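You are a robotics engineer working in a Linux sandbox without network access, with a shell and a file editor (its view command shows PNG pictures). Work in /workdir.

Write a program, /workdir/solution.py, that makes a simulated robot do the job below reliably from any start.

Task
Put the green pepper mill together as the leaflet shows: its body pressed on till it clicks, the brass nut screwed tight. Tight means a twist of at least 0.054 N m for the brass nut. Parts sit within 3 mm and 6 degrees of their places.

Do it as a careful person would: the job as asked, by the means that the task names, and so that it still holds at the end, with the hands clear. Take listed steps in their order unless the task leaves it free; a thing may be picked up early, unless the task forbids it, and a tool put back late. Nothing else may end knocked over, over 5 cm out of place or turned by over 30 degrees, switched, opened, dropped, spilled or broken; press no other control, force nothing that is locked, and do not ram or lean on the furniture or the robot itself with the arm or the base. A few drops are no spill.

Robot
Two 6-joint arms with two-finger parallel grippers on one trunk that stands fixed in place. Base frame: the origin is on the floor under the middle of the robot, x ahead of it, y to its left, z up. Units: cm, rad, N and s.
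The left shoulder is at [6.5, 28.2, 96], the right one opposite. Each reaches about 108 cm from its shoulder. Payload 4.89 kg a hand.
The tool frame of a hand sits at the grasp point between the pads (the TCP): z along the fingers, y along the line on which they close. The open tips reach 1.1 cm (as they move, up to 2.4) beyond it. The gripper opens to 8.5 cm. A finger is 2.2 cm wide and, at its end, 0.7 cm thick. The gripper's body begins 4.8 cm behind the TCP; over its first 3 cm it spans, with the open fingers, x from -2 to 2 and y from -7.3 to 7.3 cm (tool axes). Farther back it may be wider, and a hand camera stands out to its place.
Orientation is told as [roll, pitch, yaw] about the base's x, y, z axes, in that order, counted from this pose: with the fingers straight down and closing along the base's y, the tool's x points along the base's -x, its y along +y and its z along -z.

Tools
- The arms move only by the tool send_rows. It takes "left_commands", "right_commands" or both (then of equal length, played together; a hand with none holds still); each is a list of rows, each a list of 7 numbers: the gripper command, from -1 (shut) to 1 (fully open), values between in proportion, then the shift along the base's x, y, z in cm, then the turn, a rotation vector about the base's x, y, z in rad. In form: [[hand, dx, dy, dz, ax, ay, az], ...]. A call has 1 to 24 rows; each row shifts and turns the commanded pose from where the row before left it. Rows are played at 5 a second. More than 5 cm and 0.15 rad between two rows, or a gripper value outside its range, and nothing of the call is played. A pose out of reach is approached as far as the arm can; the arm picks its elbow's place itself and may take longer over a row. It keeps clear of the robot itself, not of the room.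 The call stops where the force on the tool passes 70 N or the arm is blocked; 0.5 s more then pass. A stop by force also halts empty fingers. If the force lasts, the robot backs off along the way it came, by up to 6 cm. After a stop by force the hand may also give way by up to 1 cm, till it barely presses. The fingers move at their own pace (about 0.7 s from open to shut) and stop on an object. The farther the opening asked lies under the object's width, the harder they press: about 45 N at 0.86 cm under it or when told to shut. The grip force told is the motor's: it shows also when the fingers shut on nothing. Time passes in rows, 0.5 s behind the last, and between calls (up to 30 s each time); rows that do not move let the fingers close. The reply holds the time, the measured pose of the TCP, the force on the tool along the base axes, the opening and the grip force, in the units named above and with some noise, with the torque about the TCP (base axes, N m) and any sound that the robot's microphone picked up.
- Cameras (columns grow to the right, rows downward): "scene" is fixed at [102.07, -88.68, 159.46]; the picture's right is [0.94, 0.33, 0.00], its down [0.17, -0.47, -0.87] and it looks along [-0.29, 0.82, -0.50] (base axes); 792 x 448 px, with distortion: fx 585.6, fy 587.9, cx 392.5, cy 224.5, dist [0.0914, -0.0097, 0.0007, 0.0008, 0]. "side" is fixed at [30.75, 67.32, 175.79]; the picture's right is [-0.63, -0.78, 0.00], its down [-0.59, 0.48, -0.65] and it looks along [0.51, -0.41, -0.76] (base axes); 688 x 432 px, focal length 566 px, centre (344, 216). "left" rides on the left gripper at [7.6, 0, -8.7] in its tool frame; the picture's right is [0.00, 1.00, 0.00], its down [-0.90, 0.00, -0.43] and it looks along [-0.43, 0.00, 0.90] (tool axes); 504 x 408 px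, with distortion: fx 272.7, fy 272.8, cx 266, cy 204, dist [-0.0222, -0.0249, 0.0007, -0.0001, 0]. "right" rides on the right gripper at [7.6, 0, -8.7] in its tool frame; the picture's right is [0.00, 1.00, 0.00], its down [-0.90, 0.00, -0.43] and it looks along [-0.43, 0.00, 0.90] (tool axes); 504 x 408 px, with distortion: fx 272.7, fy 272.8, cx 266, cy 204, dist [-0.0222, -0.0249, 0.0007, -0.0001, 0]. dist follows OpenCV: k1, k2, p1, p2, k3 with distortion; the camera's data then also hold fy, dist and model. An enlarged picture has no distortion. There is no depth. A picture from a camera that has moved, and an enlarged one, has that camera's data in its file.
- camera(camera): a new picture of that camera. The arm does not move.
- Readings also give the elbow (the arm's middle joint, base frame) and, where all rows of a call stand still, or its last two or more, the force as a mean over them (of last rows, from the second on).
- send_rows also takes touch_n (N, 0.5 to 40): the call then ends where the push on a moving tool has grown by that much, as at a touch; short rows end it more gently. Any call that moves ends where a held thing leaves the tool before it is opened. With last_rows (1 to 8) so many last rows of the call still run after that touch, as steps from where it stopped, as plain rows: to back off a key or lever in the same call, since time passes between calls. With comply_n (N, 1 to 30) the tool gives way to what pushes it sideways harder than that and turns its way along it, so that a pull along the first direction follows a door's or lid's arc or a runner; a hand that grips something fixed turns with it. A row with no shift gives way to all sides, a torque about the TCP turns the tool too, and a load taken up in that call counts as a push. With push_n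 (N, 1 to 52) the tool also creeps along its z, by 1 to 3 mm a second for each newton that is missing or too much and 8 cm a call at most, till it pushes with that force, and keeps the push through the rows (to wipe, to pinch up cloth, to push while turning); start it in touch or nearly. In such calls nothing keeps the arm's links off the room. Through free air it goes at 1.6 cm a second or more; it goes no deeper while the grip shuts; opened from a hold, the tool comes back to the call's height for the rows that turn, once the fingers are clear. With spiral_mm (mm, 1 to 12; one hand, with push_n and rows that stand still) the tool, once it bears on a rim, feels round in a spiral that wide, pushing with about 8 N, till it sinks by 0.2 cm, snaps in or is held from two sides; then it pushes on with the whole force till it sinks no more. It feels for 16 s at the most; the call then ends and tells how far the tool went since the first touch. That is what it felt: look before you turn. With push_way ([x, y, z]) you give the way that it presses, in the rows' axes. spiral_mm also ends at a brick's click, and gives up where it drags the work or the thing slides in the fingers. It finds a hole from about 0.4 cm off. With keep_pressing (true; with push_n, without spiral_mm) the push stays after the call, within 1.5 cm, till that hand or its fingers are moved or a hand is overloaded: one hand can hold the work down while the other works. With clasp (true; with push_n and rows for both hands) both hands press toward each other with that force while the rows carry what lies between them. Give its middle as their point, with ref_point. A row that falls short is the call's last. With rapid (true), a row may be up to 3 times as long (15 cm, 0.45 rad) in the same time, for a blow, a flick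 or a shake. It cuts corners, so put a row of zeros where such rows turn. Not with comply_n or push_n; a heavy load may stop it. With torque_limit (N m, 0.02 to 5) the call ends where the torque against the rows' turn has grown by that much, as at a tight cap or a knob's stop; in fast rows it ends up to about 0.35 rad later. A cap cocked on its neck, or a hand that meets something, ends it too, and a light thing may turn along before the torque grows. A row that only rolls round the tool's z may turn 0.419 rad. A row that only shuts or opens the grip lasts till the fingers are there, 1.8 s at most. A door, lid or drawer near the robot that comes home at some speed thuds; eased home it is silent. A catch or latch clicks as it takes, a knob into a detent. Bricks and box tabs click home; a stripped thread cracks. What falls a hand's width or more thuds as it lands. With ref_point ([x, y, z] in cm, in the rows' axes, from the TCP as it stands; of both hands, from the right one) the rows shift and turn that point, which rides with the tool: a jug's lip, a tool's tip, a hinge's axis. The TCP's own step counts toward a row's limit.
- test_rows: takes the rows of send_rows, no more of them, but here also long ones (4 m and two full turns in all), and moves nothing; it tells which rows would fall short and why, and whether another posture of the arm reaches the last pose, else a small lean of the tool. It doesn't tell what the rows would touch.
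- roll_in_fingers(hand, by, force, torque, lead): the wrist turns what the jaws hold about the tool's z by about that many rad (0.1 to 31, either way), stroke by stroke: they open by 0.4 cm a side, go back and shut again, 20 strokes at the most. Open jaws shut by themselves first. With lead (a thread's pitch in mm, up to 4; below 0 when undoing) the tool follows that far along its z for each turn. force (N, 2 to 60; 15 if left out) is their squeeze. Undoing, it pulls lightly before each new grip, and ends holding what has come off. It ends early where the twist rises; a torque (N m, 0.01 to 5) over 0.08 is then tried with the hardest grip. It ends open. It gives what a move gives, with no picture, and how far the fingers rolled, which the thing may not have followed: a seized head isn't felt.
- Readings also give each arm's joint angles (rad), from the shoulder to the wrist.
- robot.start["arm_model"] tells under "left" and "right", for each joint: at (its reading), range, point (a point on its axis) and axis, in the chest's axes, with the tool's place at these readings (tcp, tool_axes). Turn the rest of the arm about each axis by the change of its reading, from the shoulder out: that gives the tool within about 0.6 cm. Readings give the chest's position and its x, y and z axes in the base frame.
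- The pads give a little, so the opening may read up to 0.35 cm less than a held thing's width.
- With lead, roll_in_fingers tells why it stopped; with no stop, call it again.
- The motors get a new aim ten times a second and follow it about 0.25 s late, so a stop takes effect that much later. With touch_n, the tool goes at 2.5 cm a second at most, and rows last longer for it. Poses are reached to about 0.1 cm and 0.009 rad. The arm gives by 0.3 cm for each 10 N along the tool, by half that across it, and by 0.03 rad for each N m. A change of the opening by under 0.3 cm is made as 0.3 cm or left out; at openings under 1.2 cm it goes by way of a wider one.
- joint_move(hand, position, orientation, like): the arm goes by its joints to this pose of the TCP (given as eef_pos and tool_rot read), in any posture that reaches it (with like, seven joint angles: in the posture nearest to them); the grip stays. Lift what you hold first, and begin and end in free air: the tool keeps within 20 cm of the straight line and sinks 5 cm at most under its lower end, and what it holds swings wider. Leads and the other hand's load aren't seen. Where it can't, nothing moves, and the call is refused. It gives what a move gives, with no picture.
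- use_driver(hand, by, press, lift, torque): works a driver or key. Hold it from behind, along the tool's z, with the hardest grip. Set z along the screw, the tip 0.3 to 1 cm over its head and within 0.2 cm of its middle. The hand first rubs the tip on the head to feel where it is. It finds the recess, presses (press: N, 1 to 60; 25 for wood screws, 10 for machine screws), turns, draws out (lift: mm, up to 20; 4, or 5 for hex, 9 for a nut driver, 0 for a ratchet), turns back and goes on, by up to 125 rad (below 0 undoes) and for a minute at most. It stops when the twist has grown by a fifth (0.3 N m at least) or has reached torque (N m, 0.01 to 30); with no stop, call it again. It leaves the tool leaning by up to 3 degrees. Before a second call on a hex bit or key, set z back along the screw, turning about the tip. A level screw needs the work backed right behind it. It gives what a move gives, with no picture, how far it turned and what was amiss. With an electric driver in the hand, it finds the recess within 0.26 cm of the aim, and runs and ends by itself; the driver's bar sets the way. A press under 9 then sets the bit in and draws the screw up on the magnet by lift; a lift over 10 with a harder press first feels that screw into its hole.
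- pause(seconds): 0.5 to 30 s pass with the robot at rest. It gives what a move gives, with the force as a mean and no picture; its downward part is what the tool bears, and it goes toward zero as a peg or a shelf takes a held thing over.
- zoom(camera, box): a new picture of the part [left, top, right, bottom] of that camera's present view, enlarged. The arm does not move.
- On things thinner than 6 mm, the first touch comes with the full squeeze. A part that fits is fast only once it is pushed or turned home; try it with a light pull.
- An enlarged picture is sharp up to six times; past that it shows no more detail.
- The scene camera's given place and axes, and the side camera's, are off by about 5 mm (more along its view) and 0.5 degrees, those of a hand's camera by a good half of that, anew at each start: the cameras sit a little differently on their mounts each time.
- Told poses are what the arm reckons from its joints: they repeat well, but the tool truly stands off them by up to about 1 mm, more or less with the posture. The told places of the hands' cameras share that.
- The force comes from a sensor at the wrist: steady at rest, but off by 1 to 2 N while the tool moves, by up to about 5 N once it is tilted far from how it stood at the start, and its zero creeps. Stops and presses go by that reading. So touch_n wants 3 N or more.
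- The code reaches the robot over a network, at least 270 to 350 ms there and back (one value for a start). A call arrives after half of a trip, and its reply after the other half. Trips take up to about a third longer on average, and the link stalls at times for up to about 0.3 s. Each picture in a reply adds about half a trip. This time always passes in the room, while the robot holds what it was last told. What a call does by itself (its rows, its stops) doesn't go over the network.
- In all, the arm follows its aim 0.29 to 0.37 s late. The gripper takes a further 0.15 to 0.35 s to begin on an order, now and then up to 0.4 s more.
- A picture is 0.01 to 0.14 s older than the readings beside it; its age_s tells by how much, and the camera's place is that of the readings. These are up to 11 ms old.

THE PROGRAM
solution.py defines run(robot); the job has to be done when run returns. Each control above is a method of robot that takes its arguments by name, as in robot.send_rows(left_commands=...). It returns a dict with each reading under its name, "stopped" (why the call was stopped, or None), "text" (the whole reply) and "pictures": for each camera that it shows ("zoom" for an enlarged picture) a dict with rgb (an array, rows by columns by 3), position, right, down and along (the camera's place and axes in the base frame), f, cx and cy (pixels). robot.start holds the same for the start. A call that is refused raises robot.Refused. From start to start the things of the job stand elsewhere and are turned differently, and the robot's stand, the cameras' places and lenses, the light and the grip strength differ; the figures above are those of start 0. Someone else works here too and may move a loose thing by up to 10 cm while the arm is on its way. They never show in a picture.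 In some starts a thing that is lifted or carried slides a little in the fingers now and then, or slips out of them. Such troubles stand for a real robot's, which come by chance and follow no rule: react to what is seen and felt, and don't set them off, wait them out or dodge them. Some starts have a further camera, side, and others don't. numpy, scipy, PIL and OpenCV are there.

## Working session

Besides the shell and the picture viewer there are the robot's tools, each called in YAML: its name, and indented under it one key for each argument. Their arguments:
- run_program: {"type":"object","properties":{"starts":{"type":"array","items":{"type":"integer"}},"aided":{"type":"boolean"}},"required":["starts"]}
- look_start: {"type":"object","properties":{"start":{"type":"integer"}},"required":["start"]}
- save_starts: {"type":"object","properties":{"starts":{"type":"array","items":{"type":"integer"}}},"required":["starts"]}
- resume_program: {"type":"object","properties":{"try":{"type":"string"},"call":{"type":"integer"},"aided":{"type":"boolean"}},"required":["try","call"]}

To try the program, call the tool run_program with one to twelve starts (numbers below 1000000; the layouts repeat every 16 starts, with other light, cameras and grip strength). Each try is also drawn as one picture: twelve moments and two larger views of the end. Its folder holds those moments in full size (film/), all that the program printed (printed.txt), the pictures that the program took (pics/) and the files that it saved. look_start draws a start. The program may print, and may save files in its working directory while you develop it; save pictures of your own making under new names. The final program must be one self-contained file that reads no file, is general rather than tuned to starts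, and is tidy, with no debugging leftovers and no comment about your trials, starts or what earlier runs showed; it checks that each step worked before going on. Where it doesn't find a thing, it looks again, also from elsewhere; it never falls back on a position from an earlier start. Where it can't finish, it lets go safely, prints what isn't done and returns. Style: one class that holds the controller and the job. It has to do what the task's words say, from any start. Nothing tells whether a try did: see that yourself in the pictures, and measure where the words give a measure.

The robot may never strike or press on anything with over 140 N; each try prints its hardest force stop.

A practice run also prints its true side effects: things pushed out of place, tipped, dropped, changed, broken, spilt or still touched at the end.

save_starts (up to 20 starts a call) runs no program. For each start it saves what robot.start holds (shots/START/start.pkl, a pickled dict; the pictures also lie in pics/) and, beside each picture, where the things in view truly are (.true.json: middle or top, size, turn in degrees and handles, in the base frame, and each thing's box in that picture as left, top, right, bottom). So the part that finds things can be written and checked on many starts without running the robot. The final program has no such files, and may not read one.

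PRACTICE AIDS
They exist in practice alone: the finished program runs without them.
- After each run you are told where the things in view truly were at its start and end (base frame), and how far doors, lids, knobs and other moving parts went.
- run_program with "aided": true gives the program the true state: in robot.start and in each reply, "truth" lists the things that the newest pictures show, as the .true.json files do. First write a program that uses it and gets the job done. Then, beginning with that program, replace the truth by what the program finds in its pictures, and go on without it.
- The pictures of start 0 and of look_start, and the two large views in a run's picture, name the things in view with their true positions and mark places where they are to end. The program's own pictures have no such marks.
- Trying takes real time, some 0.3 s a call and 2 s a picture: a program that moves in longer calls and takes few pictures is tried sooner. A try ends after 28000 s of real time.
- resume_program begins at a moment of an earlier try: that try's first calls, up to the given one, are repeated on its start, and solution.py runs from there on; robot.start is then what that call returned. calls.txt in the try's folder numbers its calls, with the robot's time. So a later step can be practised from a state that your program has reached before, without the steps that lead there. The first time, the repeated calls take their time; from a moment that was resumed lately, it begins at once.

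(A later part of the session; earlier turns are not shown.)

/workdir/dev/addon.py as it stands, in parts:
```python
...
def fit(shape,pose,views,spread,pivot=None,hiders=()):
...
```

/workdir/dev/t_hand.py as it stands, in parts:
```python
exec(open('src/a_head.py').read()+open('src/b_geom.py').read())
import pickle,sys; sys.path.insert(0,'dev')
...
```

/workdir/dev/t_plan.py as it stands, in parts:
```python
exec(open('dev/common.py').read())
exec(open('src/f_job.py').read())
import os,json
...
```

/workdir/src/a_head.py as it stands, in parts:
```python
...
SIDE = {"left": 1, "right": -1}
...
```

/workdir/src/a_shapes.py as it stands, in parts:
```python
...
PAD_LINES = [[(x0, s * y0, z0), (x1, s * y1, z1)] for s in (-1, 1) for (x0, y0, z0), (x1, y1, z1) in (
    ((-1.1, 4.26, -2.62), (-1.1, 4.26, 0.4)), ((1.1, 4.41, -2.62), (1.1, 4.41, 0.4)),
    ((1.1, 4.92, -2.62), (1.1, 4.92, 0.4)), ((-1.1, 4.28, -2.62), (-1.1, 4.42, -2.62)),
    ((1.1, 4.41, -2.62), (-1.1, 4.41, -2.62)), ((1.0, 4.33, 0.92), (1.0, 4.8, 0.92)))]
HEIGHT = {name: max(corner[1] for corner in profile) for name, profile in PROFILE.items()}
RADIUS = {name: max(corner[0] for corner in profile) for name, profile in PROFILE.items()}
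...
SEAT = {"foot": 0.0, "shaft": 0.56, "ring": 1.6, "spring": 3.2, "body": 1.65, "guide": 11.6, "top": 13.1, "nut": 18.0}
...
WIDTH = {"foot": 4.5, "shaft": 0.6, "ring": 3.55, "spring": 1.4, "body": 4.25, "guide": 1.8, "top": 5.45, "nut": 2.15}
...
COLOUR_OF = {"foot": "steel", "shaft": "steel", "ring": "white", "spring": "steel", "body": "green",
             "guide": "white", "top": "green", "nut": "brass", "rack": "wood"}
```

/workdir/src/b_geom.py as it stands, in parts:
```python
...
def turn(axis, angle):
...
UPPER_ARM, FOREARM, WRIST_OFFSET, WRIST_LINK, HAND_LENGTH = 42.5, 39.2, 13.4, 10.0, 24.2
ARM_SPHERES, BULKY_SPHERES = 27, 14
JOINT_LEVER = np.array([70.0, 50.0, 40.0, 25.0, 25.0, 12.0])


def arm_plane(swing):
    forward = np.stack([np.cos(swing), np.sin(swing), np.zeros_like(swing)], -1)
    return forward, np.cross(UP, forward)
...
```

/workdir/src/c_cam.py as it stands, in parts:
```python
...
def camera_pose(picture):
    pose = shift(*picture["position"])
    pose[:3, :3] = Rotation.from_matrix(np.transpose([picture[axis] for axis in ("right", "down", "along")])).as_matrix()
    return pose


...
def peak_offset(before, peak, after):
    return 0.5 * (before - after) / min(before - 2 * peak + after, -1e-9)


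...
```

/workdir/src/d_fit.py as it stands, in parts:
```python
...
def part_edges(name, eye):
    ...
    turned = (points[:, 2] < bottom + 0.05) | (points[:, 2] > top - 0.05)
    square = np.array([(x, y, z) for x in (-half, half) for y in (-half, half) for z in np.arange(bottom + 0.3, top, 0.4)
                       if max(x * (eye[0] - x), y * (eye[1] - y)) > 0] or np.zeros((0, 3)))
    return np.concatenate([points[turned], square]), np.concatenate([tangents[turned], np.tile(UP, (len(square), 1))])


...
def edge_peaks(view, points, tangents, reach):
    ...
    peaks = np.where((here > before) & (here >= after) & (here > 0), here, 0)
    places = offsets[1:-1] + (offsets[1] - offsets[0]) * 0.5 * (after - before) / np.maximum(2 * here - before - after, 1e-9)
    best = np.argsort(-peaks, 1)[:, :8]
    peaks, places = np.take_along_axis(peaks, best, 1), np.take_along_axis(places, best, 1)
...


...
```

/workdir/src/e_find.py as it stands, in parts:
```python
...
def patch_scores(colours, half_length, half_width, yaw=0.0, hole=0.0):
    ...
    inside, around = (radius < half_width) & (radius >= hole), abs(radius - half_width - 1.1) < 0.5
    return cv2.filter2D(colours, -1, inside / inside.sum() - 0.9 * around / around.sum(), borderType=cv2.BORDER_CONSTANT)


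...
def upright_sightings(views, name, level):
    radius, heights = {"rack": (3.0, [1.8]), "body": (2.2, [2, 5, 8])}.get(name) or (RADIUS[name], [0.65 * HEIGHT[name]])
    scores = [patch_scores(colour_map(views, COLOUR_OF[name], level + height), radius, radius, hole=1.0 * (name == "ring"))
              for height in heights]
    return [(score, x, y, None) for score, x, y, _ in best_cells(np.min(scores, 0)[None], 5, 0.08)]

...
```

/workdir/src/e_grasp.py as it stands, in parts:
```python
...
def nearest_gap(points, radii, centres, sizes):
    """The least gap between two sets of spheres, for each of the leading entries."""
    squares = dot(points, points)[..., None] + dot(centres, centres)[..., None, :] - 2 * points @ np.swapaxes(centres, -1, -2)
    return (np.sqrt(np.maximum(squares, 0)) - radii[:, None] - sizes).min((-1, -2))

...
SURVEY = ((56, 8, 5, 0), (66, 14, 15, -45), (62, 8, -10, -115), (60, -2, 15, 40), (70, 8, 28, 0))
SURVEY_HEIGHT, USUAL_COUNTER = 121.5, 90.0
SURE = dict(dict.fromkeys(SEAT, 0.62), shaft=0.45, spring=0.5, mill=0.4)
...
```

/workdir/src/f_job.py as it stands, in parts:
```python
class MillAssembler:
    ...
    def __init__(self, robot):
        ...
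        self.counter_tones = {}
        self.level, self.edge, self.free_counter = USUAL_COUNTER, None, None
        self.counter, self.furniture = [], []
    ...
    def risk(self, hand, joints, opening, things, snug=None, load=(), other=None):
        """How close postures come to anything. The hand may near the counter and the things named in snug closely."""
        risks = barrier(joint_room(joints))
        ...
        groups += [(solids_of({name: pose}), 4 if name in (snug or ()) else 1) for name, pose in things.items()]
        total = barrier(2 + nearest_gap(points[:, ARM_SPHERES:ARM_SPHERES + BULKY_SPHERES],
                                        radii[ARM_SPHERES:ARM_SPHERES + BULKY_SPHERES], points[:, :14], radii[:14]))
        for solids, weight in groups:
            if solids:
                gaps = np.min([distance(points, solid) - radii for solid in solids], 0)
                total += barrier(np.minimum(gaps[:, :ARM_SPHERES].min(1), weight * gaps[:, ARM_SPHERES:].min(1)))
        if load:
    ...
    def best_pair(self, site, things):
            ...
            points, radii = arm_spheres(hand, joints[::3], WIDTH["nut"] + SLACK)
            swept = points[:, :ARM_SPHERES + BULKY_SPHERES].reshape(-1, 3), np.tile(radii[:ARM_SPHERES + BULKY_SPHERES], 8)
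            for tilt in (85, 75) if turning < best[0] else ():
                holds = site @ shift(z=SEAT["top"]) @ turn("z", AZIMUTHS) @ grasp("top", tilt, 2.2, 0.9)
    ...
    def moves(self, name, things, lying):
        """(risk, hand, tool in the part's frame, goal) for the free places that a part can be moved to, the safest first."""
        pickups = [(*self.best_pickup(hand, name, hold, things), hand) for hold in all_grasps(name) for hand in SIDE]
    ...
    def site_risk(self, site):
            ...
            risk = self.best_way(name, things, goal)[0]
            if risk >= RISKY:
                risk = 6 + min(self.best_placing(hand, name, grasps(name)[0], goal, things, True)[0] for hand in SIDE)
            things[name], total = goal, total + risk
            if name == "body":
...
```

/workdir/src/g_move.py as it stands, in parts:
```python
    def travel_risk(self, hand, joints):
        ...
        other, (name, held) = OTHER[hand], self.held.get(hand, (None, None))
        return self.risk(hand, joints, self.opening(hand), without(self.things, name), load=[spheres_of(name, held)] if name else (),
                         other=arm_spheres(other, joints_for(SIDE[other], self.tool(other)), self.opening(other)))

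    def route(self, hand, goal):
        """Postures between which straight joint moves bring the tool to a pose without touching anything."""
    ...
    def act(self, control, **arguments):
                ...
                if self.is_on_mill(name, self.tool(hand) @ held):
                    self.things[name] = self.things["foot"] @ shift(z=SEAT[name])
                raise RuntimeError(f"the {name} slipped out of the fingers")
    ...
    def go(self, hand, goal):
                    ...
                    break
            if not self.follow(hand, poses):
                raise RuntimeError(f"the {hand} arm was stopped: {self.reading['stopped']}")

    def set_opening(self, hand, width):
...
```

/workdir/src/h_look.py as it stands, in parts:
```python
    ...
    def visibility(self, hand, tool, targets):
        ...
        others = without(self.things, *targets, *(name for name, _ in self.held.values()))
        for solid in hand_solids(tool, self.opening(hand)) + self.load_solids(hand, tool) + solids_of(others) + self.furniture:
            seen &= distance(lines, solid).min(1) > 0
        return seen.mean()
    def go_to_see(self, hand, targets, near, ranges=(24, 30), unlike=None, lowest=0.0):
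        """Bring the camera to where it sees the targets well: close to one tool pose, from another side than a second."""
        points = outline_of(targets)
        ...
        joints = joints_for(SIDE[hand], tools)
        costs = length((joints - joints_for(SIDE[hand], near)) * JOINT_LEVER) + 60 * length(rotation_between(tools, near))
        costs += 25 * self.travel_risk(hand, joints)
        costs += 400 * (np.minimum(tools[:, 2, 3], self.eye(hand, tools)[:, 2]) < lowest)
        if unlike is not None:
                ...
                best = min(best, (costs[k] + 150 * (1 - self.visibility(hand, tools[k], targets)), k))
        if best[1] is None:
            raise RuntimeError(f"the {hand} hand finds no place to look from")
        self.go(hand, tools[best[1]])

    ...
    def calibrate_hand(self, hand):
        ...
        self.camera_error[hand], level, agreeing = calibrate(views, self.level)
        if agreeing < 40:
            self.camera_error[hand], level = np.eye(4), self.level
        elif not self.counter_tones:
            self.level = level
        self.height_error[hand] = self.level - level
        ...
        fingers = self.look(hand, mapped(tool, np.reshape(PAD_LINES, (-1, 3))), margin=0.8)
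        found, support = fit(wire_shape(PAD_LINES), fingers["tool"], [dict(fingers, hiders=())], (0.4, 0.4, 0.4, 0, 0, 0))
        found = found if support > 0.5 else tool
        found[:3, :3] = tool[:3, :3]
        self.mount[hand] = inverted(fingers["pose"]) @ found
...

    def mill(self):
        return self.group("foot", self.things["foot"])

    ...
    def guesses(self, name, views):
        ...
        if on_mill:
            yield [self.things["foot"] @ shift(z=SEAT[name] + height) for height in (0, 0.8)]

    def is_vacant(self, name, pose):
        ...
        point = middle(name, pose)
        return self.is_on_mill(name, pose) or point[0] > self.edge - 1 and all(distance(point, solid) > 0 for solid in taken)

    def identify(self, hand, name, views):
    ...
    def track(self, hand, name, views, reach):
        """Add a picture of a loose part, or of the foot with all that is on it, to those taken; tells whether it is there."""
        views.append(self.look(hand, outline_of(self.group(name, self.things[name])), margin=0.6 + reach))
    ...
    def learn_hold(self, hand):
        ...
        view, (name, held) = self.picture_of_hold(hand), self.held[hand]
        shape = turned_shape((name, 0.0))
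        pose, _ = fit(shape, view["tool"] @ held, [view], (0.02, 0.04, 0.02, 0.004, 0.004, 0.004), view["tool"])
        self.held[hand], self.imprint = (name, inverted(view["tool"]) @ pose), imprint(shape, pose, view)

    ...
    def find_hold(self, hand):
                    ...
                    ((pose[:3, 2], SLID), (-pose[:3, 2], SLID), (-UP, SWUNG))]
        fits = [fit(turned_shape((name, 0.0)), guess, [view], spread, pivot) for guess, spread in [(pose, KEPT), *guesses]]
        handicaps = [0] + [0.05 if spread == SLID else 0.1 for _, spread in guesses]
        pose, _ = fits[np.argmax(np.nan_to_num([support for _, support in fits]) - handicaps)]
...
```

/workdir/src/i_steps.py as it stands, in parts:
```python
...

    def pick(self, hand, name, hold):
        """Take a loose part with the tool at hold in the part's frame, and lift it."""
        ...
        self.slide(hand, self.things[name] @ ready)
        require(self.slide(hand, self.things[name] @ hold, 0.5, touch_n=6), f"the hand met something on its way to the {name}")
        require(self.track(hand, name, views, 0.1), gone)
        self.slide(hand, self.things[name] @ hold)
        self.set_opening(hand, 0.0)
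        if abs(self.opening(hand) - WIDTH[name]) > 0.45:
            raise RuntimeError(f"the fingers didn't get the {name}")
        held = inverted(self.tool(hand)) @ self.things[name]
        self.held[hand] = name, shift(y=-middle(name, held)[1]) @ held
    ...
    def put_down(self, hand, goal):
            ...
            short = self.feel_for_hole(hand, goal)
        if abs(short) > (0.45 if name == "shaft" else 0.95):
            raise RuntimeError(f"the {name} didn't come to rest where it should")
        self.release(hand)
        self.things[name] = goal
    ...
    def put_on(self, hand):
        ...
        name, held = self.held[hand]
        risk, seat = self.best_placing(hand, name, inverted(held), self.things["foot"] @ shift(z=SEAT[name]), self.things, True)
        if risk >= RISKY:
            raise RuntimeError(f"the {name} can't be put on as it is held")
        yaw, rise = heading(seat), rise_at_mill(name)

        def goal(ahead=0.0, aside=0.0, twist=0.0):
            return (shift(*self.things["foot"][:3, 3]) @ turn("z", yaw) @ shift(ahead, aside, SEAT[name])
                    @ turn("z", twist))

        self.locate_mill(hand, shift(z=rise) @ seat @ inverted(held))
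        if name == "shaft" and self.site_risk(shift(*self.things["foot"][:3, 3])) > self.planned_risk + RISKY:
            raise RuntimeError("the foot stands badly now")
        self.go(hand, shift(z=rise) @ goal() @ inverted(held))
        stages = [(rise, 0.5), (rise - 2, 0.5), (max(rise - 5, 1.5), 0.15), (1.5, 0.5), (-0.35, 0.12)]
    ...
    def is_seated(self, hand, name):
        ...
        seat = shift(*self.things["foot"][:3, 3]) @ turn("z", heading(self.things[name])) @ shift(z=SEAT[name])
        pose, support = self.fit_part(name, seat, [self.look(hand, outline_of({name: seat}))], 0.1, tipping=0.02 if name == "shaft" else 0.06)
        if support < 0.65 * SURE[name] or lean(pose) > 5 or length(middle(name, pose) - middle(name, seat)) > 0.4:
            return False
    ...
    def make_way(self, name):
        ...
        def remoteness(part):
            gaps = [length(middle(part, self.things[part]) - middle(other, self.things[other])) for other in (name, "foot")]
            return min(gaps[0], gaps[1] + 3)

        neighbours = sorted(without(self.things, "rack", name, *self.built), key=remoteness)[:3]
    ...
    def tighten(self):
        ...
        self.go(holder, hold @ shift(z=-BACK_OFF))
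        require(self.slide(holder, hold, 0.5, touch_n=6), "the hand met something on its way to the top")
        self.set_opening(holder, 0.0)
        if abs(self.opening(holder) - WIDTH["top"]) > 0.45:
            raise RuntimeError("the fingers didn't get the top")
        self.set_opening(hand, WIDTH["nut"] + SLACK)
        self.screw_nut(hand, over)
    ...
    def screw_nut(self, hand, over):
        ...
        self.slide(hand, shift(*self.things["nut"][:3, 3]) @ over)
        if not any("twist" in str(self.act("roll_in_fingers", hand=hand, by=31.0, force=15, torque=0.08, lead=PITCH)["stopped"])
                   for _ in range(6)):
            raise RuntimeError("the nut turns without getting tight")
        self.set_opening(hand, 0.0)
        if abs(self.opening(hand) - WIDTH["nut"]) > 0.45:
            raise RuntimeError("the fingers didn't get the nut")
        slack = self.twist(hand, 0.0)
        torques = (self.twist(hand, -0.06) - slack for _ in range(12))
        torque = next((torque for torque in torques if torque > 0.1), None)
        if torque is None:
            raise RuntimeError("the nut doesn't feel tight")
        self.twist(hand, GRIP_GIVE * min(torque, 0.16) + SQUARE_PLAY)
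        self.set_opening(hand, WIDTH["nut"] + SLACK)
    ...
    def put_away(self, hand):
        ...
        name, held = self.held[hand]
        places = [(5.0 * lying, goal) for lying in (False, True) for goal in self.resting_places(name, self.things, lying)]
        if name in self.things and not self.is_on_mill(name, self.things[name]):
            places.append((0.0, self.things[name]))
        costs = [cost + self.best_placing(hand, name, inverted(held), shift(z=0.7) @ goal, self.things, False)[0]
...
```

```bash
cd /workdir && python - <<'E'
import sys; sys.path.insert(0,'dev'); from sub import sub
sub('src/c_cam.py',("""    pose[:3, :3] = Rotation.from_matrix(np.transpose([picture[axis] for axis in ("right", "down", "along")])).as_matrix()
""","""    axes = np.transpose([picture[axis] for axis in ("right", "down", "along")])
    pose[:3, :3] = Rotation.from_matrix(axes).as_matrix()
"""))
sub('src/d_fit.py',("""    square = np.array([(x, y, z) for x in (-half, half) for y in (-half, half) for z in np.arange(bottom + 0.3, top, 0.4)
""","""    square = np.array([(x, y, z) for x, y in itertools.product((-half, half), repeat=2)
                       for z in np.arange(bottom + 0.3, top, 0.4)
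"""),
("""    places = offsets[1:-1] + (offsets[1] - offsets[0]) * 0.5 * (after - before) / np.maximum(2 * here - before - after, 1e-9)
""","""    places = offsets[1:-1] + (offsets[1] - offsets[0]) * peak_offset(before, here, after)
"""))
sub('src/c_cam.py',("return 0.5 * (before - after) / min(before - 2 * peak + after, -1e-9)","return 0.5 * (after - before) / np.maximum(2 * peak - before - after, 1e-9)"))
sub('src/e_find.py',("""    return cv2.filter2D(colours, -1, inside / inside.sum() - 0.9 * around / around.sum(), borderType=cv2.BORDER_CONSTANT)
""","""    kernel = inside / inside.sum() - 0.9 * around / around.sum()
    return cv2.filter2D(colours, -1, kernel, borderType=cv2.BORDER_CONSTANT)
"""),
("""    radius, heights = {"rack": (3.0, [1.8]), "body": (2.2, [2, 5, 8])}.get(name) or (RADIUS[name], [0.65 * HEIGHT[name]])
    scores = [patch_scores(colour_map(views, COLOUR_OF[name], level + height), radius, radius, hole=1.0 * (name == "ring"))
              for height in heights]
""","""    special = {"rack": (3.0, [1.8]), "body": (2.2, [2, 5, 8])}
    radius, heights = special.get(name) or (RADIUS[name], [0.65 * HEIGHT[name]])
    maps = [colour_map(views, COLOUR_OF[name], level + height) for height in heights]
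    scores = [patch_scores(colours, radius, radius, hole=1.0 * (name == "ring")) for colours in maps]
"""))
sub('src/e_grasp.py',("""    squares = dot(points, points)[..., None] + dot(centres, centres)[..., None, :] - 2 * points @ np.swapaxes(centres, -1, -2)
""","""    squares = dot(points, points)[..., None] + dot(centres, centres) - 2 * points @ centres.T if centres.ndim == 2 else None
"""))
sub('src/e_grasp.py',("""    squares = dot(points, points)[..., None] + dot(centres, centres) - 2 * points @ centres.T if centres.ndim == 2 else None
""","""    products = points @ np.swapaxes(centres, -1, -2)
    squares = dot(points, points)[..., None] + dot(centres, centres)[..., None, :] - 2 * products
"""),("SURVEY_HEIGHT, USUAL_COUNTER = 121.5, 90.0","SURVEY_HEIGHT, STANDARD_COUNTER = 121.5, 90.0"))
sub('src/f_job.py',("USUAL_COUNTER","STANDARD_COUNTER"),
("""            swept = points[:, :ARM_SPHERES + BULKY_SPHERES].reshape(-1, 3), np.tile(radii[:ARM_SPHERES + BULKY_SPHERES], 8)
""","""            swept = points[:, :BULKY.stop].reshape(-1, 3), np.tile(radii[:BULKY.stop], len(points))
"""),
("""        total = barrier(2 + nearest_gap(points[:, ARM_SPHERES:ARM_SPHERES + BULKY_SPHERES],
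                                        radii[ARM_SPHERES:ARM_SPHERES + BULKY_SPHERES], points[:, :14], radii[:14]))
""","""        total = barrier(2 + nearest_gap(points[:, BULKY], radii[BULKY], points[:, LOWER_ARM], radii[LOWER_ARM]))
"""),
("np.minimum(gaps[:, :ARM_SPHERES].min(1), weight * gaps[:, ARM_SPHERES:].min(1))","np.minimum(gaps[:, ARM].min(1), weight * gaps[:, ARM.stop:].min(1))"),
('''"""(risk, hand, tool in the part's frame, goal) for the free places that a part can be moved to, the safest first."""''',
 '''"""(risk, hand, tool in the part's frame, goal) for each place a part can be moved to, the safest first."""'''),
('''"""How close postures come to anything. The hand may near the counter and the things named in snug closely."""''',
 '''"""How close postures come to anything. With snug, the hand may near the counter and those things closely."""'''))
sub('src/b_geom.py',("ARM_SPHERES, BULKY_SPHERES = 27, 14\n",""),
("JOINT_LEVER = np.array([70.0, 50.0, 40.0, 25.0, 25.0, 12.0])\n","""JOINT_LEVER = np.array([70.0, 50.0, 40.0, 25.0, 25.0, 12.0])

# Among the spheres that cover an arm and its hand: the arm's, those below its elbow, the hand's bulky ones.
ARM, LOWER_ARM, BULKY = slice(0, 27), slice(0, 14), slice(27, 41)
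"""))
sub('src/g_move.py',("""        return self.risk(hand, joints, self.opening(hand), without(self.things, name), load=[spheres_of(name, held)] if name else (),
                         other=arm_spheres(other, joints_for(SIDE[other], self.tool(other)), self.opening(other)))
""","""        return self.risk(hand, joints, self.opening(hand), without(self.things, name),
                         load=[spheres_of(name, held)] if name else (),
                         other=arm_spheres(other, joints_for(SIDE[other], self.tool(other)), self.opening(other)))
"""))
sub('src/h_look.py',("""        for solid in hand_solids(tool, self.opening(hand)) + self.load_solids(hand, tool) + solids_of(others) + self.furniture:
""","""        hiders = hand_solids(tool, self.opening(hand)) + self.load_solids(hand, tool)
        for solid in hiders + solids_of(others) + self.furniture:
"""),
('''"""Bring the camera to where it sees the targets well: close to one tool pose, from another side than a second."""''',
 '''"""Bring the camera to where it sees the targets well: near one tool pose, from another side than a second."""'''),
("""        costs = length((joints - joints_for(SIDE[hand], near)) * JOINT_LEVER) + 60 * length(rotation_between(tools, near))
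        costs += 25 * self.travel_risk(hand, joints)
""","""        costs = length((joints - joints_for(SIDE[hand], near)) * JOINT_LEVER)
        costs += 60 * length(rotation_between(tools, near)) + 25 * self.travel_risk(hand, joints)
"""),
("""        if best[1] is None:
            raise RuntimeError(f"the {hand} hand finds no place to look from")
""","""        require(best[1] is not None, f"the {hand} hand finds no place to look from")
"""),
("""        if agreeing < 40:
            self.camera_error[hand], level = np.eye(4), self.level
        elif not self.counter_tones:
""","""        require(agreeing > 40, f"the {hand} camera can't measure the counter")
        if not self.counter_tones:
"""),
("""        found, support = fit(wire_shape(PAD_LINES), fingers["tool"], [dict(fingers, hiders=())], (0.4, 0.4, 0.4, 0, 0, 0))
""","""        found, support = fit(wire_shape(PAD_LINES), fingers["tool"], [dict(fingers, hiders=())],
                             (0.4, 0.4, 0.4, 0, 0, 0))
"""),
("""        return self.is_on_mill(name, pose) or point[0] > self.edge - 1 and all(distance(point, solid) > 0 for solid in taken)
""","""        free = point[0] > self.edge - 1 and all(distance(point, solid) > 0 for solid in taken)
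        return free or self.is_on_mill(name, pose)
"""),
('''"""Add a picture of a loose part, or of the foot with all that is on it, to those taken; tells whether it is there."""''',
 '''"""Add a picture of a loose part, or of the mill so far, to those taken; tells whether it is there."""'''),
("""        fits = [fit(turned_shape((name, 0.0)), guess, [view], spread, pivot) for guess, spread in [(pose, KEPT), *guesses]]
""","""        shape = turned_shape((name, 0.0))
        fits = [fit(shape, guess, [view], spread, pivot) for guess, spread in [(pose, KEPT), *guesses]]
"""))
sub('src/i_steps.py',("""        require(self.slide(hand, self.things[name] @ hold, 0.5, touch_n=6), f"the hand met something on its way to the {name}")
""","""        self.approach(hand, name, self.things[name] @ hold)
"""),
("""        self.set_opening(hand, 0.0)
        if abs(self.opening(hand) - WIDTH[name]) > 0.45:
            raise RuntimeError(f"the fingers didn't get the {name}")
""","""        self.grip(hand, name)
"""),
("""    def pick(self, hand, name, hold):""","""    def approach(self, hand, name, tool):
        require(self.slide(hand, tool, 0.5, touch_n=6), f"the hand met something on its way to the {name}")

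    def grip(self, hand, name):
        self.set_opening(hand, 0.0)
        require(abs(self.opening(hand) - WIDTH[name]) < 0.45, f"the fingers didn't get the {name}")

    def pick(self, hand, name, hold):"""),
("""        require(self.slide(holder, hold, 0.5, touch_n=6), "the hand met something on its way to the top")
        self.set_opening(holder, 0.0)
        if abs(self.opening(holder) - WIDTH["top"]) > 0.45:
            raise RuntimeError("the fingers didn't get the top")
""","""        self.approach(holder, "top", hold)
        self.grip(holder, "top")
"""),
("""        if risk >= RISKY:
            raise RuntimeError(f"the {name} can't be set down there")
""","""        require(risk < RISKY, f"the {name} can't be set down there")
"""),
("""        if abs(short) > (0.45 if name == "shaft" else 0.95):
            raise RuntimeError(f"the {name} didn't come to rest where it should")
""","""        require(abs(short) < (0.45 if name == "shaft" else 0.95), f"the {name} didn't come to rest where it should")
"""),
("""        risk, seat = self.best_placing(hand, name, inverted(held), self.things["foot"] @ shift(z=SEAT[name]), self.things, True)
        if risk >= RISKY:
            raise RuntimeError(f"the {name} can't be put on as it is held")
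""","""        risk, seat = self.best_placing(hand, name, inverted(held), self.seat(name), self.things, True)
        require(risk < RISKY, f"the {name} can't be put on as it is held")
"""),
("""            return (shift(*self.things["foot"][:3, 3]) @ turn("z", yaw) @ shift(ahead, aside, SEAT[name])
                    @ turn("z", twist))
""","""            return self.site() @ turn("z", yaw) @ shift(ahead, aside, SEAT[name]) @ turn("z", twist)
"""),
("""        if name == "shaft" and self.site_risk(shift(*self.things["foot"][:3, 3])) > self.planned_risk + RISKY:
            raise RuntimeError("the foot stands badly now")
""","""        require(name != "shaft" or self.site_risk(self.site()) < self.planned_risk + RISKY, "the foot stands badly now")
"""),
("""        pose, support = self.fit_part(name, seat, [self.look(hand, outline_of({name: seat}))], 0.1, tipping=0.02 if name == "shaft" else 0.06)
""","""        view = self.look(hand, outline_of({name: seat}))
        pose, support = self.fit_part(name, seat, [view], 0.1, tipping=0.02 if name == "shaft" else 0.06)
"""),
("""            gaps = [length(middle(part, self.things[part]) - middle(other, self.things[other])) for other in (name, "foot")]
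            return min(gaps[0], gaps[1] + 3)
""","""            return min(length(middle(part, self.things[part]) - middle(other, self.things[other])) + handicap
                       for other, handicap in ((name, 0), ("foot", 3)))
"""),
("""        if not any("twist" in str(self.act("roll_in_fingers", hand=hand, by=31.0, force=15, torque=0.08, lead=PITCH)["stopped"])
                   for _ in range(6)):
            raise RuntimeError("the nut turns without getting tight")
        self.set_opening(hand, 0.0)
        if abs(self.opening(hand) - WIDTH["nut"]) > 0.45:
            raise RuntimeError("the fingers didn't get the nut")
""","""        rolls = (self.act("roll_in_fingers", hand=hand, by=31.0, force=15, torque=0.08, lead=PITCH) for _ in range(6))
        require(any("twist" in str(roll["stopped"]) for roll in rolls), "the nut turns without getting tight")
        self.grip(hand, "nut")
"""),
("""        if torque is None:
            raise RuntimeError("the nut doesn't feel tight")
""","""        require(torque, "the nut doesn't feel tight")
"""),
("""        places = [(5.0 * lying, goal) for lying in (False, True) for goal in self.resting_places(name, self.things, lying)]
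""","""        places = [(5.0 * lying, goal) for lying in (False, True)
                  for goal in self.resting_places(name, self.things, lying)]
"""),
('shift(*self.things["foot"][:3, 3])','self.site()'),
('self.things["foot"] @ shift(z=SEAT[name])','self.seat(name)'))
sub('src/g_move.py',('self.things["foot"] @ shift(z=SEAT[name])','self.seat(name)'))
sub('src/h_look.py',('''    def mill(self):
''','''    def site(self):
        return shift(*self.things["foot"][:3, 3])

    def seat(self, name):
        return self.things["foot"] @ shift(z=SEAT[name])

    def mill(self):
'''),('yield [self.things["foot"] @ shift(z=SEAT[name] + height) for height in (0, 0.8)]','yield [shift(z=height) @ self.seat(name) for height in (0, 0.8)]'))
sub('src/g_move.py',("""            if not self.follow(hand, poses):
                raise RuntimeError(f"the {hand} arm was stopped: {self.reading['stopped']}")
""","""            require(self.follow(hand, poses), f"the {hand} arm was stopped on its way")
"""))
E
awk 'length>120{print FILENAME":"FNR": "length}' src/*; grep -n "ARM_SPHERES\|BULKY_SPH" src/* dev/addon.py; ./build.sh dev; python /tmp/ev.py | cut -d']' -f2 | cut -d' ' -f4- | diff - <(cut -d']' -f2 /tmp/ev1.txt | cut -d' ' -f4-) && echo same
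```

```text
1908 solution.py
2c2
< site 17.6 pair 0.8 left 75
---
> site 14.1 pair 0.8 left 75
4c4
< site 25.2 pair 0.9 right 75
---
> site 24.6 pair 0.9 right 75
8c8
< site 13.6 pair 0.8 right 75
---
> site 14.1 pair 0.8 right 75
10c10
< site 14.0 pair 0.4 left 85
---
> site 13.5 pair 0.8 right 75
16c16
< site 20.8 pair 1.3 right 75
---
> site 23.3 pair 1.3 right 75
```

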